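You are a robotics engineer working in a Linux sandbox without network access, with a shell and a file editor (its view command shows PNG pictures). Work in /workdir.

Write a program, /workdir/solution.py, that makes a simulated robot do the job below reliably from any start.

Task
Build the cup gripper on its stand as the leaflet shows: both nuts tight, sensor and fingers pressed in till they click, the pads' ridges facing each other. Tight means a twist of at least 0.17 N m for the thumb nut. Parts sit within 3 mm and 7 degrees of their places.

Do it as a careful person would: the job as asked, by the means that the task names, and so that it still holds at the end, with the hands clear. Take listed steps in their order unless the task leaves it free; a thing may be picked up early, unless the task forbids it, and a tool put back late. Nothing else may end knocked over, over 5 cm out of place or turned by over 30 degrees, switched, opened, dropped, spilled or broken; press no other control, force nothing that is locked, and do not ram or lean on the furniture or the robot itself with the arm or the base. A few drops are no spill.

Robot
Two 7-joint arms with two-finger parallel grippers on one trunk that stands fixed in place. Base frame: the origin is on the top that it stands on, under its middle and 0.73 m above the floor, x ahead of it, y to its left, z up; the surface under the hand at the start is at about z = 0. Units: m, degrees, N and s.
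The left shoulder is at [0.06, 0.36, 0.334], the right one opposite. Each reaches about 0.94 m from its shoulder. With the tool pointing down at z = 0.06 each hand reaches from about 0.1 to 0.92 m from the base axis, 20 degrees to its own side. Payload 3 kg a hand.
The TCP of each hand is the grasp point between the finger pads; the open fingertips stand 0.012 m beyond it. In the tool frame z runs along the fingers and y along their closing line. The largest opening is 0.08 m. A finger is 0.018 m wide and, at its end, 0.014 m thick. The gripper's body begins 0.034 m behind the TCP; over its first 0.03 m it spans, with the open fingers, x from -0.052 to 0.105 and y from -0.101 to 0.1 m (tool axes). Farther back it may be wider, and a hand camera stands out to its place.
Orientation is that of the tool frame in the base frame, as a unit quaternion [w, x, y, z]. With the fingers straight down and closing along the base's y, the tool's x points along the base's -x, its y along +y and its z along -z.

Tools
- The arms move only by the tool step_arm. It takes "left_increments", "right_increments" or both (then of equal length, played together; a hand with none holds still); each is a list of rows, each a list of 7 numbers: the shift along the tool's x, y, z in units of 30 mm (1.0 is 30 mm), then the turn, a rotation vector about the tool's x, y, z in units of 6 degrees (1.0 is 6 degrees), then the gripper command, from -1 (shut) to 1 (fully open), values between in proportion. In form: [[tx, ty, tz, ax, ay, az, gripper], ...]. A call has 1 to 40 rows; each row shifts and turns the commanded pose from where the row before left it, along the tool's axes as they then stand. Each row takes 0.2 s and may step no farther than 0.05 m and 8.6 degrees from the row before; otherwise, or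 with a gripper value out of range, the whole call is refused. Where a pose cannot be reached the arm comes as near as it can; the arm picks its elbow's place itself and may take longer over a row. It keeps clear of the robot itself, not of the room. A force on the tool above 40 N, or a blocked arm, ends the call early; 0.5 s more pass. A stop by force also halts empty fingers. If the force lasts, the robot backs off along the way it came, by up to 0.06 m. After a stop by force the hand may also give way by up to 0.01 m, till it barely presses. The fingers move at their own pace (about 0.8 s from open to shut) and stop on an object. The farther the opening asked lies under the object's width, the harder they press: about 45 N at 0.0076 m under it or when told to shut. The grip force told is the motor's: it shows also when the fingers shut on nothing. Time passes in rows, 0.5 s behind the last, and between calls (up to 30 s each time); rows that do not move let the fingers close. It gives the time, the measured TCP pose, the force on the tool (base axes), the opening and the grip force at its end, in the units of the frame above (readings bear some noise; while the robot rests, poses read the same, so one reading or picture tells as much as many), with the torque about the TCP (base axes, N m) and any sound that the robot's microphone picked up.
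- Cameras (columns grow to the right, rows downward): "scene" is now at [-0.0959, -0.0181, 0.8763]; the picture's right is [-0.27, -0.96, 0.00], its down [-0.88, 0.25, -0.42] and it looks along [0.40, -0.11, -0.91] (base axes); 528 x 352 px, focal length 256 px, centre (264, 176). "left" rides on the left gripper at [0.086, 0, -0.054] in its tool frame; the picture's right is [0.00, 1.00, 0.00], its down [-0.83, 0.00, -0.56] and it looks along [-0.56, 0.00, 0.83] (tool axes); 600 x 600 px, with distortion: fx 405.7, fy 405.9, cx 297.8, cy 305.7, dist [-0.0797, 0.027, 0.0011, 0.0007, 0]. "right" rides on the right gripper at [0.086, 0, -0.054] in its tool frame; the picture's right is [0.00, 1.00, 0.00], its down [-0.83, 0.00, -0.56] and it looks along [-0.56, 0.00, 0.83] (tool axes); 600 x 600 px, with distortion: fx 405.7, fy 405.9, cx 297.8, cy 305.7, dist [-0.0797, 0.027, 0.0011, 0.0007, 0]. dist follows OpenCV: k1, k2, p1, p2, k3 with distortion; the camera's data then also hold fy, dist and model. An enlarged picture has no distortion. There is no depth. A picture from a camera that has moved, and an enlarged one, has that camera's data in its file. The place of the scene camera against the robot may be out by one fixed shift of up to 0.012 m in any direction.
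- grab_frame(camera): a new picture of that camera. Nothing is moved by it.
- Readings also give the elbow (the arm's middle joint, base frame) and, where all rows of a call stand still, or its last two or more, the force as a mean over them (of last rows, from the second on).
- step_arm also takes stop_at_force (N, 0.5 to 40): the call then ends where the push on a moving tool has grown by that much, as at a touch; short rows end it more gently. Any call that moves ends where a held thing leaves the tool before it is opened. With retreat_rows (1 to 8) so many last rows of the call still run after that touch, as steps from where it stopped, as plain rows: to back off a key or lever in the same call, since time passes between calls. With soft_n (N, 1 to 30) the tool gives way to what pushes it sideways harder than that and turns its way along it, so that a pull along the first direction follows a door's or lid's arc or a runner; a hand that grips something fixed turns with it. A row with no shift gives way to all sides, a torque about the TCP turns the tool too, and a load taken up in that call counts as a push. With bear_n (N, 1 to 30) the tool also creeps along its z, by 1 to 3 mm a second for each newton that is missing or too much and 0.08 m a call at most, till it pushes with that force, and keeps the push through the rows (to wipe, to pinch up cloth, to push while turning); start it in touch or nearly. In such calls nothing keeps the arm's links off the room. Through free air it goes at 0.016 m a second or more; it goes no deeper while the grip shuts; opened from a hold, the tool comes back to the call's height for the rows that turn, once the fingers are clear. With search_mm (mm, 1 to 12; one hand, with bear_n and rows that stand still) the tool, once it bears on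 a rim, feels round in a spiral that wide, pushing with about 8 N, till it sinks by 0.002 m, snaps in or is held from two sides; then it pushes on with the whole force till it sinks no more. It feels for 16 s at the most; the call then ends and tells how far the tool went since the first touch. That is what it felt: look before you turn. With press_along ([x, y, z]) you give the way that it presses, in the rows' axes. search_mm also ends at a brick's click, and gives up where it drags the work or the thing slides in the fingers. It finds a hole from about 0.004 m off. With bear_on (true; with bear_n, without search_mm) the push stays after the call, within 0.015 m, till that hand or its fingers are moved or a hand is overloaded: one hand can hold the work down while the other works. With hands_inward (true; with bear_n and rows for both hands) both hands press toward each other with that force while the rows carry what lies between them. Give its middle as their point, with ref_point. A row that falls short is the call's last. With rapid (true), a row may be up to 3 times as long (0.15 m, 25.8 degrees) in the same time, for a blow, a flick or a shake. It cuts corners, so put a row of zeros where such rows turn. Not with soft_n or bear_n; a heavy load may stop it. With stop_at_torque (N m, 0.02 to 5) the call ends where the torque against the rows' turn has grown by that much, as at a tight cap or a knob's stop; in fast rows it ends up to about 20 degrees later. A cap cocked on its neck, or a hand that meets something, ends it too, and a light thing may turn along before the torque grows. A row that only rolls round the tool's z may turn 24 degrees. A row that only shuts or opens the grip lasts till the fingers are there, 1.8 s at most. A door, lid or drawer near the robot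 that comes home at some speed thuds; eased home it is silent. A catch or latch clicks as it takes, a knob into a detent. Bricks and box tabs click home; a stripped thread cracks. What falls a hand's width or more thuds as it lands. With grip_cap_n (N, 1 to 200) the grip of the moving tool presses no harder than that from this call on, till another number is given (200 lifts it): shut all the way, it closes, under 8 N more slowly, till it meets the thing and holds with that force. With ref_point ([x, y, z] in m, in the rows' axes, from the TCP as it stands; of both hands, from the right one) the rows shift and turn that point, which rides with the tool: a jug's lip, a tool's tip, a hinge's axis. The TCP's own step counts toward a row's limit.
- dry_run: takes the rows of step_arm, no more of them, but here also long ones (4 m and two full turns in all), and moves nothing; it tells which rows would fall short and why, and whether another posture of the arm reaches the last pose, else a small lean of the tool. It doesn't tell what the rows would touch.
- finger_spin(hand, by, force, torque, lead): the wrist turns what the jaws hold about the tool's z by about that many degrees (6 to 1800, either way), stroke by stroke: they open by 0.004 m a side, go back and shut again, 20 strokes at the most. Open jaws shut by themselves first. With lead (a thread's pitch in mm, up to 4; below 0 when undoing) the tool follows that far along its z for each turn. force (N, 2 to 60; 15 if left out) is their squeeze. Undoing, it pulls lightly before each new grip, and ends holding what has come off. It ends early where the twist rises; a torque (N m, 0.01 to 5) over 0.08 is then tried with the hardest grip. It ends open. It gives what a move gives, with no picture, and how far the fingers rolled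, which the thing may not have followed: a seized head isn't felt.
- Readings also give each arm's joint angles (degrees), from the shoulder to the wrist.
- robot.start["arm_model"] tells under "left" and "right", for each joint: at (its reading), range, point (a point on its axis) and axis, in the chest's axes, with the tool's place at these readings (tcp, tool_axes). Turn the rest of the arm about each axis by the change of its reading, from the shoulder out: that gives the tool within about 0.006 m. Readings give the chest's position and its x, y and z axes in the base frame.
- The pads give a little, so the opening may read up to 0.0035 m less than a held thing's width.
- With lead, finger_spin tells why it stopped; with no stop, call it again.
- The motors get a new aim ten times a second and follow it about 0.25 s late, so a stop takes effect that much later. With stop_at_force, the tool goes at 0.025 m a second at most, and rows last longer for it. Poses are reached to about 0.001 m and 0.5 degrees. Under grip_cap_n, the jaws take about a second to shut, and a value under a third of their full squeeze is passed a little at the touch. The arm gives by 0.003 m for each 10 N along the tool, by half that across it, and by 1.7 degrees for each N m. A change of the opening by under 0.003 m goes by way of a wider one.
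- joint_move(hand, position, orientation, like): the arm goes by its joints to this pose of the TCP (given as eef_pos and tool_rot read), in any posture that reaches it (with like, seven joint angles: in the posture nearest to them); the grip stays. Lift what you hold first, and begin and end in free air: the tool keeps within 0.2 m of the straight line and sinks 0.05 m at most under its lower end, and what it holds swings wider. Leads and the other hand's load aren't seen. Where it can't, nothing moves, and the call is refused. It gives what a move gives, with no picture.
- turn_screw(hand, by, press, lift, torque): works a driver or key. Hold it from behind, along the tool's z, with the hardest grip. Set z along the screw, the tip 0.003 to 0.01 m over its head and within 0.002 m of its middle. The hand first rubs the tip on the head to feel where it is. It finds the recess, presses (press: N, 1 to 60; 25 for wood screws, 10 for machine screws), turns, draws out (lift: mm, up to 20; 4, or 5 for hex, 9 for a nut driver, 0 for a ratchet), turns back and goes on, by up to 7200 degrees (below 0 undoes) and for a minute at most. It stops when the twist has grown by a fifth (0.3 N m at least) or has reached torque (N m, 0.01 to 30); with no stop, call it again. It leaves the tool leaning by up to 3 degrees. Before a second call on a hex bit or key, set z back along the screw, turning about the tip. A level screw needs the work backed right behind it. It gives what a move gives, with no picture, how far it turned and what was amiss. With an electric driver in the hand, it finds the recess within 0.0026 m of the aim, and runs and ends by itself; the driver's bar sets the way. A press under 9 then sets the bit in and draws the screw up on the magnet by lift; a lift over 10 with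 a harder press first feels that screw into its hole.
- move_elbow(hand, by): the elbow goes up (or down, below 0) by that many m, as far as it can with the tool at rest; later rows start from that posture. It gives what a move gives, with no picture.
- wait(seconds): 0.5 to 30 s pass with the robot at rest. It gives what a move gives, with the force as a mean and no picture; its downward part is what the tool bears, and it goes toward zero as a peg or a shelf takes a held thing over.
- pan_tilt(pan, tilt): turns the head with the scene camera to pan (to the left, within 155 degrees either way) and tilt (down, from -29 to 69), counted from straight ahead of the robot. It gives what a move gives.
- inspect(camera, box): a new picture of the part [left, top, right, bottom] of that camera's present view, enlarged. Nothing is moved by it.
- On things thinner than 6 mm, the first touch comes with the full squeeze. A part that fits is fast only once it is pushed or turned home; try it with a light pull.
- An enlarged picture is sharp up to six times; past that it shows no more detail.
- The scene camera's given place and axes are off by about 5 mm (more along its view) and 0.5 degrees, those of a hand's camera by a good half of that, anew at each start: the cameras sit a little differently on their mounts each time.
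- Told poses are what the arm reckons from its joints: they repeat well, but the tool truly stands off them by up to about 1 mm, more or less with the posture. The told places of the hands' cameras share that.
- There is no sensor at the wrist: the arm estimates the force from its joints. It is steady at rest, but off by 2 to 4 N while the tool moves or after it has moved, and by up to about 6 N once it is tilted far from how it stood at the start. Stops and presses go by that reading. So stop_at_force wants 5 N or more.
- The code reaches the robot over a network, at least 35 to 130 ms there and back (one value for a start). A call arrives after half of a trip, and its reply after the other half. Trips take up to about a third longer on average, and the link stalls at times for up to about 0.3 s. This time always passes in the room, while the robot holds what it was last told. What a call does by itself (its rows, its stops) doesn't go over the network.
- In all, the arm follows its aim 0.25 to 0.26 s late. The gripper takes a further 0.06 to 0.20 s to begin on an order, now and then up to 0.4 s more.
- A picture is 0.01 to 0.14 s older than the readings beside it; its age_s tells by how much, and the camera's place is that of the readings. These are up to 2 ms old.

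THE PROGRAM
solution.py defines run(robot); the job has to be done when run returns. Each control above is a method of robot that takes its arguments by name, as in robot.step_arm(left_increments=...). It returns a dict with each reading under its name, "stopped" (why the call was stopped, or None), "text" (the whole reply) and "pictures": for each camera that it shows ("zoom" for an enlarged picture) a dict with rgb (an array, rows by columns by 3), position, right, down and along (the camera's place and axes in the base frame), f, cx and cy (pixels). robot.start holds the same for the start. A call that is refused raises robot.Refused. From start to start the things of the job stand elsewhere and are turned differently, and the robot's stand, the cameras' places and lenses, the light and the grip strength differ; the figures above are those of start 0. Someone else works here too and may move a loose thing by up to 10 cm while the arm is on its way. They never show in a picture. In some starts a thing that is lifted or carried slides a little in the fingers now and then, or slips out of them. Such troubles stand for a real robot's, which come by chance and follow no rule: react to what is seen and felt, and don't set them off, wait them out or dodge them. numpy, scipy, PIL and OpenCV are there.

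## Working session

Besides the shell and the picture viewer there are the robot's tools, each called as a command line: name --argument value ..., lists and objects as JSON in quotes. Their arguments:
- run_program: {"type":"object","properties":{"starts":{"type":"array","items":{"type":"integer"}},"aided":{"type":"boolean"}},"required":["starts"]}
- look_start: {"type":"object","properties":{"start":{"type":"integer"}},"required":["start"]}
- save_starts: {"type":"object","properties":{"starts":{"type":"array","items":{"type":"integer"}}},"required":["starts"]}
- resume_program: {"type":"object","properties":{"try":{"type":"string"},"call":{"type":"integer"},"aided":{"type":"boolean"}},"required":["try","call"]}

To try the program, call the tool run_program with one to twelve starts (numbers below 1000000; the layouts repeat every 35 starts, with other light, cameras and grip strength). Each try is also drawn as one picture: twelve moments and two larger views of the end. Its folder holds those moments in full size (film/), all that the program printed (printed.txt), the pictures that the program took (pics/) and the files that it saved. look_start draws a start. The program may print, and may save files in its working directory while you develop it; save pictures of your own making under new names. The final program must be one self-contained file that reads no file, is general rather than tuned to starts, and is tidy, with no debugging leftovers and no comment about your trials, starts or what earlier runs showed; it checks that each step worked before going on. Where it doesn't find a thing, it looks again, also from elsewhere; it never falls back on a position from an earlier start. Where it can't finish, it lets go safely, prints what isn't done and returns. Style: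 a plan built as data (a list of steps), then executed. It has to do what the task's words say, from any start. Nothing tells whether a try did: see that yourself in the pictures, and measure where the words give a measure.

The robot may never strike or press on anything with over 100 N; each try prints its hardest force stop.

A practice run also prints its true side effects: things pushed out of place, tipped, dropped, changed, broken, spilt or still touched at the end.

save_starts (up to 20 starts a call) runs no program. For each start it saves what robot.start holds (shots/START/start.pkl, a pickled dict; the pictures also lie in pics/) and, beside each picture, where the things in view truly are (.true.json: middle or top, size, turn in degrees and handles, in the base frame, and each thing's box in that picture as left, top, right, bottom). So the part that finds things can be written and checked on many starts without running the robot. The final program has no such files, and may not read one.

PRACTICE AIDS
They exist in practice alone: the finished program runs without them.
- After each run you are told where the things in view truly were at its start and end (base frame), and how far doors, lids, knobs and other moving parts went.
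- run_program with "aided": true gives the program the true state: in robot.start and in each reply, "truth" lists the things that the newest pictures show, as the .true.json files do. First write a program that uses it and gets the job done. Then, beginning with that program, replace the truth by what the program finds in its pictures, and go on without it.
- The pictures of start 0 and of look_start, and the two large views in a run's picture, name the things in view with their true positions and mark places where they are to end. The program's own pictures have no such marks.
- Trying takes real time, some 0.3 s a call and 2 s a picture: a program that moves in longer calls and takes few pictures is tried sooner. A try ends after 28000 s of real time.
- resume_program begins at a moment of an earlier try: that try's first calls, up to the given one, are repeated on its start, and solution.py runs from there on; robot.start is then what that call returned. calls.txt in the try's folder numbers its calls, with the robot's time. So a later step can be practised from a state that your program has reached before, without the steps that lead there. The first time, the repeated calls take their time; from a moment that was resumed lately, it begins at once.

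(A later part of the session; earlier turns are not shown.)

```bash
cd /workdir && cat src/37* src/40*
```

```text
# ------------------------------------------------- finding a part that fell

HIGHEST_REST = 135.0
FREE = (4, 4, 4, 12, 12, 12)
STEEP = [SHAPES["leaflet"], *TRUNK.values()]


def novelty(view, kind, screens):
    """Two masks: what looks like that kind though no known thing explains it, and where it may be hidden or mimicked."""
    like = likeness(view, LOOKS[kind]) > 0.5
    novel, covered = like.copy(), np.zeros_like(like)
    for body, pose in screens:
        for solid in body.solids:
            mask = silhouette(view, Body([solid]), pose)
            covered |= mask > 0
            if mask.any() and (body in STEEP or like[mask > 0].mean() > 0.3):
                novel &= cv2.dilate(mask, np.ones((5, 5))) == 0
    return cv2.morphologyEx(np.uint8(novel), cv2.MORPH_OPEN, np.ones((3, 3))), np.uint8(covered | like)


def suspects(view, kind, screens):
    """What may be a stray part of that kind: how well its size suits, and the line of sight to it (two points)."""
    _, _, stats, centres = cv2.connectedComponentsWithStats(novelty(view, kind, screens)[0])
    found = []
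    for area, foot, head in zip(stats[1:, cv2.CC_STAT_AREA], *(view.on_level(centres[1:], z) for z in (0, HIGHEST_REST))):
        size = area / (1.1 * SHAPES[kind].radius * view.scale(foot)) ** 2
        if 0.12 < size < 5 and np.all((foot[:2] > TABLE[0]) & (foot[:2] < TABLE[1])):
            found.append((min(size, 1 / size), np.array([foot, head])))
    view.cache.clear()
    return found


def plumb_line(thing):
    return np.array([(*thing.middle[:2], z) for z in (0, HIGHEST_REST)])


def cross(a, b):
    """Whether two lines of sight meet."""
    return norm(np.linspace(*a, 30) - np.linspace(*b, 30), axis=1).min() < 15


def attraction(view, kind, screens, point):
    """A map that is 1 on what is novel and 1/2 where the part may hide, and that slopes away from both."""
    novel, possible = (cv2.distanceTransform(1 - mask, cv2.DIST_L2, 3) / view.scale(point)
                       for mask in novelty(view, kind, screens))
    return np.maximum(1 / (1 + np.minimum(novel, 1e4) / 4), 0.5 / (1 + np.minimum(possible, 1e4) / 4))


def covering_poses(views, kind, sight, count=24):
    """Poses near the line of sight in which the part covers what is novel in all the (view, screens) pairs."""
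    shape, chance = SHAPES[kind], np.random.default_rng(0)
    points = chance.choice(shape.cloud, 60) - shape.middle
    maps = [(view, attraction(view, kind, screens, sight[0])) for view, screens in views]

    def merit(states):
        world = states[:, None, :3] + points @ Rotation.from_rotvec(states[:, 3:]).inv().as_matrix()
        return (np.mean([sample(values, view.project(world)).mean(axis=1) for view, values in maps], axis=0)
                + 0.03 * np.minimum(world[..., 2].min(axis=1), 0))

    places = np.linspace(*sight, 4000) + chance.normal(0, shape.radius / 4, (4000, 3))
    states = np.c_[places, Rotation.random(4000, chance).as_rotvec()]
    merits = merit(states)
    for stride in np.geomspace(0.5, 0.02, 70):
        trials = states + stride * chance.normal(size=states.shape) * np.repeat((shape.radius / 2, 1), 3)
        gains = merit(trials) - merits
        states[gains > 0], merits = trials[gains > 0], merits + np.maximum(gains, 0)
        best = np.argsort(-merits)[:max(150, int(0.88 * len(merits)))]
        states, merits = states[best], merits[best]
    poses = []
    for state in states:
        pose = frame(state[:3], rotation(np.degrees(state[3:]))) @ frame(-shape.middle)
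        if kind in SAME_EITHER_WAY_UP and pose[2, 2] < 0:
            pose = pose @ twist((0, 0, 2 * shape.middle[2], 180, 0, 0))
        if len(poses) < count and not any(near(pose, other, 4, 12) for other in poses):
            poses.append(pose)
    return poses


@functools.lru_cache
def all_rests(kind):
    """The ways in which a part can lie on the table."""
    shape, found = SHAPES[kind], {}
    period = 1 if isinstance(shape.solids[0], Cylinder) else LOOKS[kind].period
    for x, y, z, _ in ConvexHull(shape.corners).equations:
        pose = aligning((x, y, z), (0, 0, -1))
        pose = lifted(pose, -lowest(shape, pose))
        corners, centre = apply(pose, shape.corners), apply(pose, shape.cloud.mean(axis=0))
        feet = cv2.convexHull(np.float32(corners[corners[:, 2] < 0.3, :2]))
        if cv2.pointPolygonTest(feet, centre[:2], True) > 0 and not (kind in SAME_EITHER_WAY_UP and z > 0.5):
            found.setdefault((round(z, 1), round(np.degrees(np.arctan2(y, x))) % period * (abs(z) < 0.999)), pose)
    return list(found.values())


def grounded(shape, pose):
    """The pose, set flat on the table if it is all but so."""
    middle = frame(apply(pose, shape.middle))
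    flat = middle @ aligning(pose[:3, :3] @ np.round(pose[2, :3]), (0, 0, 1)) @ inv(middle) @ pose
    flat = lifted(flat, -lowest(shape, flat))
    return flat if abs(apply(flat, shape.corners) - apply(pose, shape.corners)).max() < 2 else pose


def locate(views, kind, sight, guesses):
    """The part, lying in any way, near the line of sight or at one of the guessed poses; with a score from 0 to 1."""
    shape = SHAPES[kind]

    def fitted(pose):
        pose = grounded(shape, fit(views, shape, pose, FREE, (3, 2.5, 2, 1.5, 1, 0.7, 0.5, 0.5)))
        return Thing(kind, pose, np.mean(sorted(rating(view, kind, pose, screens) for view, screens in views)[-2:]))

    def score(pose):
        return sum(edge_score(view, shape, pose, screens, 1) for view, screens in views)

    guesses = guesses + [thing.pose for view, screens in views for thing in detect(view, kind, screens, 1, all_rests(kind))]
    best = max(map(fitted, covering_poses(views, kind, sight) + guesses), key=weight)
    spun = max((best.pose @ level(yaw=yaw) for yaw in range(0, 360, 4)), key=score)
    return max(best, fitted(spun), key=weight)
# -------------------------------------------------------------------- arms

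POINTING_DOWN = np.diag([-1.0, 1.0, -1.0, 1.0])
FULL_OPENING = 80.0
FINGERTIP = 12.0
PAD = 18.0
RELEASE = 5.0
ROW_UNITS = (30, 30, 30, 6, 6, 6)
MOST_ROWS = 40
JOINT_MARGINS = (6, 6, 6, 3, 6, 6, 8)


class Setback(Exception):
    """Something did not go as planned. `stray` is a part that may no longer be where it was thought to be."""

    def __init__(self, text, stray=None):
        super().__init__(text)
        self.stray = stray


class NoWay(Setback):
    """A hand cannot get to a pose. It has not set out."""


def hand_pose(x, y, z, yaw, tilt=0.0):
    """The tool pointing down. Its camera looks along `yaw`, and more steeply with `tilt`."""
    return level(x, y, z, yaw) @ POINTING_DOWN @ twist((0, 0, 0, 0, tilt, 0))


@functools.lru_cache
def jaws(opening):
    """The fingers and the palm, in the tool's frame."""
    return Body([box(half_x, half_y, top, tip, y=side * (opening / 2 + half_y)) for side in (-1, 1)
                 for half_x, half_y, top, tip in ((9, 7.25, -6, FINGERTIP), (11, 10.5, -34, -6))]
                + [box(21, 103, -100, -34)])


@functools.lru_cache
def whole_hand(opening):
    """The jaws with the box behind them, the camera and the wrist."""
    return Body(jaws(opening).solids + [box(17, 21, -80, -33, x=-37), box(44, 24, -100, -40, x=65),
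                                        Prism(circle(75, corners=12), -300, -100)])


def backed(tool, distance):
    """The tool's pose, drawn back along its fingers."""
    return tool @ level(z=-distance)


def line(start, goal, stride=40.0):
    """Poses along a straight line, without the start."""
    step = offset(start, goal)
    count = int(np.ceil(max(norm(step[:3]) / stride, norm(step[3:]) / 7.5, 1e-6)))
    return [start @ twist(step * (i + 1) / count) for i in range(count)]


def camera_frame(picture):
    axes = np.c_[picture["right"], picture["down"], picture["along"]]
    return frame(1000 * np.asarray(picture["position"]), Rotation.from_matrix(axes).as_matrix())


class Chain:
    """The joints of one arm."""

    def __init__(self, model, chest):
        self.rest, self.range = np.array(model["at"]), np.array(model["range"])
        self.points = 1000 * (np.array(model["point"]) + chest)
        self.axes = unit(np.array(model["axis"]))
        self.tool = frame(1000 * (np.array(model["tcp"]) + chest), np.array(model["tool_axes"]).T)
        self.base = self.points[0, :2]

    def forward(self, joints):
        """The tool's frame, and a point and the direction of each joint's axis."""
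        turn, shift, points, axes = np.eye(3), np.zeros(3), [], []
        for point, axis, angle in zip(self.points, self.axes, joints - self.rest):
            points.append(turn @ point + shift)
            axes.append(turn @ axis)
            turn = turn @ rotation(axis * angle)
            shift = points[-1] - turn @ point
        return frame(shift, turn) @ self.tool, np.array(points), np.array(axes)

    def links(self, joints):
        """Roomy (body, pose) pairs round the upper arm, the forearm and the hand."""
        tool, points, _ = self.forward(joints)
        pairs = []
        for a, b, radius in ((points[1], points[3], 115), (points[3], points[5], 100), (points[5], points[6], 75)):
            link = Body([Prism(circle(radius, corners=8), -80, norm(b - a) + 80)])
            pairs.append((link, frame(a) @ aligning((0, 0, 1), b - a)))
        return pairs + [(whole_hand(FULL_OPENING), tool)]

    def bearing(self, pose):
        x, y = pose[:2, 3] - self.base
        return np.degrees(np.arctan2(y, x))

    def solve(self, pose, near=None, swings=(0,)):
        """Joint angles for the pose: near the given ones, or else with the elbow as upright as can be. Or None."""
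        if near is not None:
            return self.converge(pose, near, 0)
        sense = np.sign(self.axes[0, 2])
        bearing = self.bearing(pose)
        roll = -sense * wrap(np.degrees(np.arctan2(-pose[0, 1], pose[1, 1])) - bearing)
        for swing in swings:
            seed = [sense * bearing - 70 * swing, -40 if swing else 10, 50 * swing, 165 if swing else 135,
                    80 * swing, 60 if swing else 35, roll - 90 * swing]
            seed[6] = self.range[6].mean() + wrap(seed[6] - self.range[6].mean())
            joints = self.converge(pose, np.array(seed, float), 0 if swing else 6)
            if joints is not None:
                return joints
        return None

    def converge(self, pose, joints, upright_turns):
        low, high = (self.range + np.outer(JOINT_MARGINS, (1, -1))).T
        joints = np.clip(joints, low, high)
        for turn in range(30):
            tool, points, axes = self.forward(joints)
            error = np.r_[(pose[:3, 3] - tool[:3, 3]) / 300, cv2.Rodrigues(pose[:3, :3] @ tool[:3, :3].T)[0][:, 0]]
            if turn >= upright_turns and norm(error) < 1e-3:
                return joints
            jacobian = np.r_[np.cross(axes, tool[:3, 3] - points).T / 300, axes.T]
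            wish = np.eye(7)[2] * -0.5 * np.radians(joints[2]) * (turn < upright_turns)
            for _ in range(2):
                inverse = jacobian.T @ inv(jacobian @ jacobian.T + 1e-3 * np.eye(6))
                step = np.degrees(inverse @ error + wish - inverse @ jacobian @ wish)
                stuck = ((joints <= low) & (step < 0)) | ((joints >= high) & (step > 0))
                if not stuck.any():
                    break
                jacobian = jacobian * ~stuck
            joints = np.clip(joints + step * min(1.0, 20 / max(abs(step).max(), 1e-6)), low, high)
        return None


class Arm:
    """One arm with its gripper and camera. `aim` is the pose that it was last told to take.

    Each arm is a little off in its own way, so each keeps the pose at which it has found the `stand`.
    `shunned` holds the poses that it has lately failed to take."""

    def __init__(self, robot, name):
        self.robot, self.name = robot, name
        self.chain = Chain(robot.start["arm_model"][name], np.array(robot.start["chest position"]))
        self.side = 1 if name == "left" else -1
        self.lens, self.clicked = robot.start["pictures"][name], False
        self.read(robot.start)
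        self.aim, self.opening, self.load, self.still = self.pose, FULL_OPENING, None, True
        self.stand, self.shunned = None, []
        self.mount = inv(self.pose) @ camera_frame(self.lens)
        self.parking = level(*self.chain.base, 0, 60 * self.side) @ hand_pose(420, 0, 380, 0)

    def read(self, reply):
        w, x, y, z = reply[self.name + "_tool_rot"]
        self.pose = frame(1000 * np.array(reply[self.name + "_eef_pos"]), Rotation.from_quat([x, y, z, w]).as_matrix())
        self.width = 1000 * reply[self.name + "_width"]
        self.joints = np.array(reply[self.name + "_joint angles"])
        self.force, self.torque = np.array(reply[self.name + "_contact_force"]), np.array(reply[self.name + "_ft_torque"])
        self.clicked |= any(sound in str(reply.get("heard")) for sound in ("snap", "click"))
        self.text = reply["text"]  # dev
        self.reply = reply  # dev
        return reply

    def call(self, control, **arguments):
        try:
            reply = getattr(self.robot, control)(**arguments)
        except self.robot.Refused as refusal:
            raise Setback(f"the robot refused: {refusal}") from refusal
        self.still = control == "wait"
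        return self.read(reply)

    def rows(self, poses):
        grip = float(np.clip(2 * self.opening / FULL_OPENING - 1, -1, 1))
        steps = [offset(a, b) / ROW_UNITS for a, b in zip([self.aim] + poses, poses)]
        return {self.name + "_increments": [[*step.tolist(), grip] for step in steps]}

    def play(self, poses, **options):
        """Steps through the poses, one row each. Tells whether it got to the last one.

        Rows only add up, so `aim` is drawn toward where the hand arrives in free air, lest it drift."""
        for first in range(0, len(poses), MOST_ROWS):
            some = poses[first:first + MOST_ROWS]
            stopped = self.call("step_arm", **self.rows(some), **options)["stopped"]
            error = offset(some[-1], self.pose)
            if stopped or norm(error[:3]) > 12 or norm(error[3:]) > 5:
                trace("   stop", self.name, (stopped or self.text[:200])[:110], error)  # dev
                self.aim = self.pose
                return False
            moved, self.aim = norm(some[-1][:3, 3] - self.aim[:3, 3]), some[-1]
            trace("   # err", self.name, round(moved), self.pose[:3, 3] - self.aim[:3, 3], self.force)  # dev
            if moved > 5 and norm(self.force) < 4.5:
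                self.aim = frame(0.4 * (self.pose[:3, 3] - self.aim[:3, 3])) @ self.aim
        return True

    def bear_down(self, force, **options):
        """Presses straight down with that force, and eases off."""
        self.call("step_arm", **self.rows([self.aim] * 8), bear_n=force, press_along=(-self.aim[2, :3]).tolist(), **options)
        trace("   bore", force, self.pose[:3, 3] - self.aim[:3, 3], self.force, self.text.split("time:")[0][:300])  # dev
        self.aim = self.pose

    def move(self, *goals, stride=40.0, **options):
        poses = [self.aim]
        for goal in goals:
            poses += line(poses[-1], goal, stride)
        return self.play(poses[1:], **options)

    def follow(self, path):
        """Moves along closely spaced poses in rows of full length."""
        kept = [self.aim]
        for pose, after in zip(path, path[1:]):
            if len(line(kept[-1], after)) > 1:
                kept.append(pose)
        return self.move(*kept[1:], path[-1])

    def can_follow(self, path):
        """Whether the robot finds that it can take the path without touching itself."""
        some = [path[int(i)] for i in np.linspace(0, len(path) - 1, min(len(path), MOST_ROWS))]
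        try:
            text = self.robot.dry_run(**self.rows(some))["text"]
        except self.robot.Refused:
            trace("   refused", sys.exc_info()[1])  # dev
            return False
        if "every row is in reach" not in text: trace("   dry", text[:400])  # dev
        return "every row is in reach" in text

    def settle(self, goal):
        """Goes to a pose nearby, and takes out some of the miss if friction leaves a large one."""
        if not self.move(goal, stride=10, stop_at_force=12):
            return False
        trace("   miss", self.pose[:3, 3] - goal[:3, 3])  # dev
        return abs(self.pose[2, 3] - goal[2, 3]) < 2 and (gap(self.pose, goal) < 0.6 or self.move(goal))

    def back_off(self):
        """Draws the open fingers back from what is between them, slowly at first."""
        self.move(backed(self.aim, 15), stride=4)
        self.move(backed(self.aim, 50), stride=20)

    def roll(self, centre, angle):
        """Moves the hand's axis onto that of `centre`, and rolls it to that angle from it."""
        now = yaw_of(inv(centre) @ self.aim)
        angles = np.linspace(now, angle, 1 + int(np.ceil(abs(angle - now) / 23)))
        return self.play([centre @ level(yaw=each) for each in angles])

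    def feels_twist(self, torque):
        """Turns what is between the jaws clockwise a little. Tells whether it took that twist."""
        stopped = self.call("finger_spin", hand=self.name, by=50, force=60, torque=torque, lead=THREAD_PITCH)["stopped"]
        self.aim, self.opening = self.pose, self.width
        trace("  spin", stopped, self.reply.get("fingers rolled"))  # dev
        return "rose to the torque" in str(stopped)

    def set_opening(self, opening, **options):
        self.opening = float(np.clip(opening, 0, FULL_OPENING))
        return self.play([self.aim], **options)

    def jump(self, pose):
        """Goes through free air by the joints. Tells whether it got there."""
        joints = self.chain.solve(pose)
        if joints is None:
            return False
        x, y, z, w = Rotation.from_matrix(pose[:3, :3]).as_quat().tolist()
        try:
            self.call("joint_move", hand=self.name, position=(pose[:3, 3] / 1000).tolist(),
                      orientation=[w, x, y, z], like=joints.tolist())
        except Setback:
            return False
        arrived = norm(offset(pose, self.pose)) < 4
        self.aim = pose if arrived else self.pose
        return arrived

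    def straighten(self):
        """Raises the elbow again, which sags aside on long ways. The tool stays where it is."""
        for _ in range(3):
            if abs(self.joints[2]) > 30:
                self.call("move_elbow", hand=self.name, by=0.3)
        if abs(self.joints[2]) > 60 and self.aim[2, 3] > 300 and not self.load:
            self.jump(self.aim)
        trace("   # joints", self.name, self.joints)  # dev

    def vantage(self, point, turn, tilt, distance):
        """The tool's pose from which the camera looks at the point, turned that far from the arm's own bearing."""
        tool = hand_pose(0, 0, 0, self.chain.bearing(frame(point)) + turn, tilt)
        return frame(point - apply(tool @ self.mount, (0, 0, distance))) @ tool

    def picture(self, corners):
        """An enlarged picture of that part of the hand camera's view, taken at rest."""
        if not self.still:
            self.call("wait", seconds=0.5)
        reply = self.robot.inspect(camera=self.name, box=[int(round(corner)) for corner in corners])
        return View(reply["pictures"]["zoom"], self.pose @ self.mount)

    def look(self, points, margin=6.0):
        """An enlarged picture that holds the points."""
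        local = apply(inv(self.pose @ self.mount), points)
        flat = local[:, :2] / np.maximum(local[:, 2:], 20)
        squared = np.minimum(np.sum(flat ** 2, axis=1, keepdims=True), 1.5)
        bent = flat * (1 + self.lens["dist"][0] * squared + self.lens["dist"][1] * squared ** 2)
        pixels = self.lens["f"] * bent + (self.lens["cx"], self.lens["cy"])
        size = self.lens["rgb"].shape[0]
        low, high = np.clip(pixels.min(axis=0), 0, size), np.clip(pixels.max(axis=0), 0, size)
        half = np.clip((high - low).max() / 2 + margin * self.lens["f"] / max(local[:, 2].mean(), 20), 50, size / 2)
        middle = np.clip((low + high) / 2, half, size - half)
        return self.picture(np.r_[middle - half, middle + half])

    def still_holds(self):
        return bool(self.load) and self.opening == 0 and self.width > self.load.grip.width - 5

    def screens(self):
        """What of the hand and its load may hide things from its camera."""
        return [(jaws(round(self.width)), self.pose)] + ([self.load.seen_from(self.pose).solid] if self.load else [])
```

```bash
cd /workdir && cat src/50* src/55* src/60*
```

```text
# ------------------------------------------------------------ keeping clear

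PLENTY = 12.0
MARGINS = dict(leaflet=5.0, notebook=3.0)
LOOSE_MARGIN = 1.5
ROBOT_MARGIN = 6.0
CELL = 20.0
WALL = 810.0


class Obstacles:
    """Points to keep clear of, each with the margin that it wants."""

    def __init__(self, arm, loose, fixed):
        clouds = [(thing.cloud, MARGINS.get(thing.kind, LOOSE_MARGIN)) for thing in loose]
        clouds += [(thing.cloud, 0.0) for thing in fixed] + [(TRUNK[arm.name].cloud, ROBOT_MARGIN)]
        self.points = np.vstack([points for points, _ in clouds])
        self.margins = np.concatenate([np.full(len(points), margin) for points, margin in clouds])
        self.tree = cKDTree(self.points)
        cells = np.round(self.points / CELL)
        _, firsts, self.cell_of = np.unique(cells @ (1e6, 1e3, 1), return_index=True, return_inverse=True)
        self.cells = cells[firsts] * CELL

    def room(self, *solids):
        """How far the (body, pose) pairs stay beyond all margins, up to PLENTY."""
        least, reach = PLENTY, PLENTY + ROBOT_MARGIN + CELL
        for body, pose in solids:
            back = inv(pose)
            cells = apply(back, self.cells)
            close = (abs(cells - body.middle) > body.high - body.middle + reach) @ np.ones(3) == 0
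            close[close] = body.distance(cells[close]) < reach
            if close.any():
                some = np.flatnonzero(close[self.cell_of])
                least = min(least, (body.distance(apply(back, self.points[some])) - self.margins[some]).min())
        return least

    def hand_room(self, tool, opening, load=None):
        """The room round the hand and the thing in it; below zero too where the hand would touch the table or the wall."""
        hand = whole_hand(round(opening))
        corners = apply(tool, hand.corners)
        if corners[:, 2].min() < 1.5 or corners[:, 0].max() > WALL:
            return -1.0
        return self.room((hand, tool), *([load.seen_from(tool).solid] if load else []))

    def forearm_room(self, points):
        """The room round the arm from its elbow to its wrist, given the points of its joints."""
        return self.tree.query(np.linspace(points[3], points[5], 8))[0].min() - 62
# --------------------------------------------------------------- the table

LIKELY = 0.22
SURE = 0.42
EXAMINED = 2.0
SOCKETS = [level(x, 0, 12) for x in (-62, 62)]


def overlap(a, b):
    """Whether two things would stand in each other."""
    if norm(a.middle - b.middle) > a.shape.radius + b.shape.radius or abs(a.bottom - b.bottom) > RAISED:
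        return False
    small, large = sorted((a, b), key=lambda thing: thing.shape.radius)
    if not (is_flat(a.pose) and is_flat(b.pose)):
        return np.mean(large.shape.distance(apply(inv(large.pose), small.cloud)) < 0.5) > 0.25
    points = np.float32(small.cloud[::5, :2])
    outlines = [cv2.convexHull(np.float32(apply(large.pose, solid.corners)[:, :2])) for solid in large.shape.solids]
    return np.mean([any(cv2.pointPolygonTest(outline, point, True) > -1 for outline in outlines) for point in points]) > 0.25


@dataclass(eq=False)
class Built(Thing):
    """A part on the stand: where it was seen and where it belongs, both in the stand's frame."""
    seat: np.ndarray = field(default_factory=level)


class Table:
    """What is known of the things on the table. `expected` counts the loose things of each kind that must be there."""

    def __init__(self, steps):
        self.steps = {step.kind: step for step in steps}
        self.expected = collections.Counter({step.kind: len(step.seats) for step in steps}, holder=1, notebook=1)
        self.loose, self.leaflet, self.stand = [], None, None
        self.built = [Built("stand", level())]

    @property
    def assembly(self):
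        return [thing.seen_from(self.stand) for thing in self.built]

    def of_kind(self, kind):
        return sorted((thing for thing in self.loose if thing.kind == kind), key=lambda thing: -thing.score)

    def all_found(self, kind):
        return sum(thing.score > SURE for thing in self.of_kind(kind)) >= self.expected[kind]

    def open_seats(self, step):
        return [seat for seat in step.seats
                if not any(thing.kind == step.kind and gap(thing.seat, seat) < 5 for thing in self.built)]

    def berths(self, kind):
        """The places other than the table that are made for a part of that kind."""
        step = self.steps[kind]
        sockets = [holder.pose @ socket for holder in self.of_kind("holder") for socket in SOCKETS if kind == "finger"]
        return sockets + [self.stand @ seat for seat in self.open_seats(step) + (step.via.seats if step.via else [])]

    def add_built(self, kind, seat, pose):
        """Counts a part as built, given the pose in the stand's frame at which it was seen."""
        x, y, _, _, _, yaw = offset(seat, pose)
        self.built.append(Built(kind, seat @ level(x, y, 0, yaw), seat=seat))
        self.expected[kind] -= 1

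    def obstacles(self, arm, but=(), more=()):
        return Obstacles(arm, [thing for thing in self.loose if thing not in but] + [self.leaflet],
                         self.assembly + list(more))

    def screens(self, arm):
        """What is sure to be there and may hide things from the arm's camera."""
        return arm.screens() + [thing.solid for thing in self.assembly + [self.leaflet]] + [(TRUNK[arm.name], np.eye(4))]

    def known(self, arm):
        """The screens, and the loose things that were seen well."""
        return self.screens(arm) + [thing.solid for thing in self.loose if thing.score > SURE]

    def take_in(self, view, screens, kinds=None):
        """Brings the loose things up to date from a picture."""
        kinds = kinds or set(+self.expected)
        found = [thing for kind in sorted(kinds - {"finger"}) for thing in detect(view, kind, screens)]
        found = without_rivals(view, [thing for thing in found if thing.score > LIKELY])
        found += [pin_down(view, "finger", holder.pose @ socket, screens, 2, (0,))
                  for holder in found if holder.kind == "holder" for socket in SOCKETS]
        self.merge(found, [thing for thing in self.loose if not is_gone(view, thing, screens)])
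        if "sensor" in kinds and not self.all_found("sensor"):
            supports = [thing for thing in self.loose if thing.shape.radius > 25] + self.assembly[:1]
            self.merge(detect_perched_sensor(view, supports, screens), self.loose)

    def merge(self, found, known):
        """Keeps the best of what was just found and what was known, and no doubtful things beyond those expected."""
        self.loose = []
        for thing in sorted(found + known, key=lambda thing: weight(thing) * (1.4 if thing in found else 1), reverse=True):
            if thing.score > LIKELY and not any(overlap(thing, other) for other in self.loose):
                self.loose.append(thing)
        self.loose = [thing for thing in self.loose if thing.score > SURE or not self.all_found(thing.kind)]
# ---------------------------------------------------------------- planning

STAND_OFF = 70.0
REACH = 860.0
ALL_ROUND = tuple(range(0, 360, 15))
ACROSS = (90, 270)
TILTS = ((0, 12, 24, -12), (36, 45, -22), (50, 56))
SKEWS = ((0,), (-15, 15), (-30, 30))
TIERS = [(tilts, skews) for skews in SKEWS for tilts in TILTS]
WOBBLE = collections.defaultdict(lambda: 20, sensor=4, finger=2)
TRAVEL_HEIGHTS = (90, 150, 220, 280, 340)
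PLACES = np.array(list(itertools.product(range(200, 561, 30), range(-390, 391, 30))), float)
HUBS = np.array(list(itertools.product((300, 420), (-220, 0, 220), (260,))), float)


@dataclass(frozen=True)
class Grip:
    """The part's width between the jaws, the fingertips' height on it, and the hand's yaws and place on it."""
    width: float
    tips: float
    yaws: tuple = (0, 180)
    at: tuple = (0, 0)
    for_fitting: bool = True

    def tool(self, part, yaw, tilt):
        """The hand on the part, clear of the table; None where the jaws would get no hold."""
        closing = part.pose[:3, :3] @ rotation((0, 0, yaw))[:, 1]
        if abs(closing[2]) > 0.35:
            return None
        reach = PAD / 2 * (np.cos(np.radians(tilt)) + abs(np.sin(np.radians(tilt))))
        height = min(self.tips + reach, part.shape.high[2] - 4) if is_tipped(part.pose) else self.tips + reach
        pad = apply(part.pose, (*self.at, height))
        tool = backed(hand_pose(*pad, np.degrees(np.arctan2(-closing[0], closing[1])), tilt), FINGERTIP - PAD / 2)
        rise = max(2 - lowest(whole_hand(FULL_OPENING), tool), 0)
        bite = [pad + (0, 0, rise - reach + depth) + way * self.width * closing for depth in (5, 10) for way in (-0.45, 0.45)]
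        return lifted(tool, rise) if part.shape.distance(apply(inv(part.pose), bite)).min() < 1 else None


GRIPS = dict(
    disc=[Grip(58, 2.5, ALL_ROUND)],
    ring=[Grip(58, 2.5, ALL_ROUND)],
    motor=[Grip(58, 20, ALL_ROUND), Grip(58, 8, ALL_ROUND, for_fitting=False)],
    rail=[Grip(52, 4)] + [Grip(52, 4, at=(x, 0), for_fitting=False) for x in (-25, 25, -50, 50)],
    pinion=[Grip(16, 5, ALL_ROUND)],
    slide=[Grip(38, 12.5), Grip(38, 5, for_fitting=False), Grip(24, 5, ACROSS, (0, 5), for_fitting=False)],
    stop=[Grip(20, 12.5, at=(x, 0)) for x in (-2.5, 2.5)]
    + [Grip(20, 5, for_fitting=False), Grip(12, 5, ACROSS, for_fitting=False)],
    cover=[Grip(52, 2), Grip(64, 2, ACROSS, for_fitting=False)],
    nut=[Grip(22, 5, ALL_ROUND)],
    sensor=[Grip(14, 14, ALL_ROUND), Grip(14, 21, ALL_ROUND)],
    finger=[Grip(22, 36), Grip(8, 36, ACROSS)],
    pad=[Grip(31, 12), Grip(24, 12, ACROSS, (3, 0), for_fitting=False)],
)


@dataclass(eq=False)
class Load(Thing):
    """A part in the jaws, with its pose in the tool's frame. `bias` is what a fit of it is off by when it has not slid."""
    grip: Grip = None
    tipped: bool = False
    bias: np.ndarray = field(default_factory=level)


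@dataclass(eq=False)
class Grasp:
    """One way to take a part: with which arm, where the tool goes, and how far the jaws are open on the way.

    Jaws that come at a skew turn the part as they shut."""
    arm: Arm
    part: Thing
    grip: Grip
    yaw: float
    skew: float
    tilt: float
    tool: np.ndarray
    cost: float
    opening: float = FULL_OPENING

    def load(self, tool):
        """The part in the tool's frame, once the jaws have shut on it there and set it square."""
        pose = inv(tool) @ self.part.pose
        pivot = apply(pose, (*self.grip.at, self.grip.tips))
        turn = aligning(pose[:3, :3] @ rotation((0, 0, self.yaw))[:, 1], (0, 1, 0))
        pose = frame(pivot * (1, 0, 1)) @ turn @ frame(-pivot) @ pose
        return Load(self.part.kind, pose, grip=self.grip, tipped=is_tipped(self.part.pose))

    def works(self, obstacles):
        """Whether the arm gets there and away again. If so, settles the opening and adds what is awkward to the cost."""
        width = (self.grip.width + PAD * abs(np.sin(np.radians(self.skew)))) / np.cos(np.radians(self.skew))
        own = apply(inv(self.tool), self.part.cloud)
        for slack in (14, 8, 5):
            self.opening = min(width + slack, FULL_OPENING)
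            room = min(obstacles.hand_room(backed(self.tool, way), self.opening) for way in (0, 20, 45, STAND_OFF))
            if room > 1.5:
                break
        if room <= 0 or self.opening < width + 4 or whole_hand(round(self.opening)).holds(own).any():
            return False
        path, load = way_out(self.tool, self.part), self.load(self.tool)
        self.cost += strain(self.arm, obstacles, self.tool, path[-1]) + 2 * (14 - slack) + 40 / (1 + room)
        return self.cost < np.inf and all(obstacles.hand_room(pose, self.grip.width, load) > -1 for pose in path[1:])


def grasps(arms, part, tilts, skews):
    """The grasps that suit the part as it lies, whatever stands round it."""
    for grip, tilt, skew in itertools.product(GRIPS[part.kind], tilts, skews):
        for yaw in grip.yaws if skew == 0 or grip.yaws is not ALL_ROUND else ():
            tool = grip.tool(part, yaw + skew, tilt)
            incline = np.degrees(np.arcsin(min(abs(part.pose[2, :3] @ rotation((0, 0, yaw))[:, 1]), 1)))
            cost = abs(tilt) + abs(skew) + 3 * incline + norm(grip.at) / 3
            yield from (Grasp(arm, part, grip, yaw, skew, tilt, tool, cost) for arm in arms
                        if tool is not None and norm(tool[:2, 3] - arm.chain.base) < REACH)


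def strain(arm, obstacles, *poses):
    """How awkward a run of tool poses is for the arm with its elbow up; infinite where it is out of reach."""
    if any(near(pose, other, 15, 10) for pose in poses for other in arm.shunned):
        return np.inf
    joints, worst = None, 0.0
    for pose in poses:
        joints = arm.chain.solve(pose, joints)
        if joints is None or abs(joints[2]) > 25:
            return np.inf
        points = arm.chain.forward(joints)[1]
        room = obstacles.forearm_room(points)
        if room < 0:
            return np.inf
        spare = np.minimum(joints - arm.chain.range[:, 0], arm.chain.range[:, 1] - joints)
        crowding = max(260 - norm(points[5, :2] - arm.chain.base * (1, -1)), 90 - room, 0)
        worst = max(worst, np.sum(np.maximum(20 - spare, 0)) + max(50 - joints[3], 0) + abs(joints[2]) / 2 + crowding / 2)
    return worst


def way_out(tool, part):
    """The poses by which a part is lifted off the table, or out of what it sits in."""
    rise = 34 if part.bottom > RAISED else 6
    return [lifted(backed(tool, distance), rise) for distance in (0, 12, 30, STAND_OFF)]


@dataclass(eq=False)
class Fitting:
    """How a held part goes on the stand: its seat in the stand's frame, and how far above it the jaws let go."""
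    seat: np.ndarray
    drop: float
    cost: float


def best_fitting(arm, load, step, table, obstacles):
    """The easiest way to bring a part, as it is held, to one of the step's open seats; or None."""
    turns, found = np.array(step.turns), []
    if load.grip.yaws is ALL_ROUND and LOOKS[load.kind].period < 90:
        turns = turns - yaw_of(inv(load.pose) @ level(yaw=90)) + 90
    for seat, turn in itertools.product(table.open_seats(step) if load.grip.for_fitting else (), turns):
        tool = table.stand @ seat @ level(yaw=turn) @ inv(load.pose)
        lean = np.degrees(np.arccos(min(-tool[2, 2], 1)))
        for drop in np.arange(0, step.drop + 0.1, 1.0) if lean <= step.lean else ():
            if all(obstacles.hand_room(backed(lifted(tool, drop), way), load.grip.width + slack) > 0.4
                   for way, slack in ((0, -1), (0, RELEASE), (15, RELEASE), (45, RELEASE))):
                rolled = [tool @ level(yaw=roll) for roll in step.rolls]
                cost = strain(arm, obstacles, lifted(tool, step.entry + 40), tool, *rolled)
                found.append(Fitting(seat @ level(yaw=turn), drop, cost + lean + 2 * drop))
                break
    return min((fitting for fitting in found if fitting.cost < np.inf), key=lambda fitting: fitting.cost, default=None)


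def setting(load):
    """How to set the load on the table as nearly upright as can be: the tool's pose, and the part once it is at rest.

    Where the hand cannot lean far enough, the part is left to rock over the last few degrees by itself."""
    erect, wobble = np.degrees(np.arctan2(load.pose[0, 2], -load.pose[2, 2])), WOBBLE[load.kind]
    for turn in sorted((0, 90, -90, 180), key=lambda turn: (abs(turn), abs(wrap(erect + turn)))):
        tilt, ways = wrap(erect + turn), []
        for spare in np.linspace(0, wobble, 6):
            tool = hand_pose(0, 0, 0, 0, tilt - spare * np.sign(tilt))
            height = -lowest(load.shape, tool @ load.pose)
            fall = max(2 - lowest(whole_hand(FULL_OPENING), tool) - height, 0)
            if fall < 1 + wobble / 3:
                ways.append((spare + 3 * fall, lifted(tool, height + fall)))
        if ways:
            tool, rest = min(ways, key=lambda way: way[0])[1], hand_pose(0, 0, 0, 0, tilt) @ load.pose
            up = rest[2, :3] * (abs(rest[2, :3]) > 0.1)
            rest = aligning(rest[:3, :3] @ up, (0, 0, 1)) @ rest
            shifts = [frame(apply(pose, load.shape.middle) * (-1, -1, 0)) for pose in (tool @ load.pose, rest)]
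            return shifts[0] @ tool, Thing(load.kind, lifted(shifts[1] @ rest, -lowest(load.shape, rest)), 0.6)
    return None


def sweep(chain, first, last, start, goal):
    """Tool poses from start to goal along the path that the joints take from their first angles to their last."""
    shares = np.linspace(0, 1, 2 + int(abs(last - first).max() / 2.5))
    poses = [chain.forward(first + share * (last - first))[0] for share in shares]
    before, after = offset(poses[0], start), offset(poses[-1], goal)
    poses = [pose @ twist(before + share * (after - before)) for pose, share in zip(poses, shares)]
    return [lifted(pose, start[2, 3] + share * (goal[2, 3] - start[2, 3]) - pose[2, 3])
            for pose, share in zip(poses, shares)]


def risings(pose):
    """The pose itself and poses above it: back along the fingers, and straight up too if the hand leans far."""
    rises = [height - pose[2, 3] for height in TRAVEL_HEIGHTS if height > pose[2, 3] + 10]
    return ([pose] + [backed(pose, rise / max(-pose[2, 2], 0.5)) for rise in rises]
            + [lifted(pose, rise) for rise in rises if pose[2, 2] > -0.8])


def forearm_passes(chain, joints, path, obstacles):
    """Whether the forearm keeps well clear along the path, or at least as clear as it is at the path's ends."""
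    rooms = []
    for pose in path[:-1:3] + path[-1:]:
        solved = chain.solve(pose, joints)
        joints = joints if solved is None else solved
        rooms.append(obstacles.forearm_room(chain.forward(joints)[1]))
    return min(rooms) > min(rooms[0], rooms[-1], 50) - 10


def leg(chain, start, joints, goal, obstacles, room):
    """Closely spaced poses that lead the tool to the goal, as low as `room` allows; or None."""
    ups = [(up, first) for up in risings(start) for first in [chain.solve(up, joints)] if first is not None]
    overs = [(over, last) for over in risings(goal) for last in [chain.solve(over)] if last is not None]
    tight = [(end, min(room(end), 2) - 1) for end in (start, goal)]

    def clear(pose):
        return room(pose) >= min(PLENTY - 2, *(least + norm(pose[:3, 3] - end[:3, 3]) / 20 if gap(pose, end) > 5 else least
                                               for end, least in tight))

    for (up, first), (over, last) in sorted(itertools.product(ups, overs), key=lambda pair: pair[0][0][2, 3] + pair[1][0][2, 3]):
        path = line(start, up, 20) + sweep(chain, first, last, up, over) + line(over, goal, 20)
        if all(clear(pose) for pose in path[len(path) // 2::3] + path) and forearm_passes(chain, joints, path, obstacles):
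            return path
    return None


def routes(arm, goal, obstacles, opening):
    """Ways for the hand to the goal: the direct one, then those on which it turns at a place with more room."""
    def room(pose):
        return obstacles.hand_room(pose, opening, arm.load)

    hubs = sorted(HUBS, key=lambda hub: norm(hub - arm.aim[:3, 3]) + norm(hub - goal[:3, 3]))
    for stations in [[goal]] + [[frame(hub, arm.aim[:3, :3]), frame(hub, goal[:3, :3]), goal] for hub in hubs]:
        path, joints = [arm.aim], arm.joints
        for station in stations:
            poses = (station is goal or room(station) > 5) and leg(arm.chain, path[-1], joints, station, obstacles, room)
            if not poses:
                break
            path, joints = path + poses, arm.chain.solve(station)
        else:
            yield path[1:]
```

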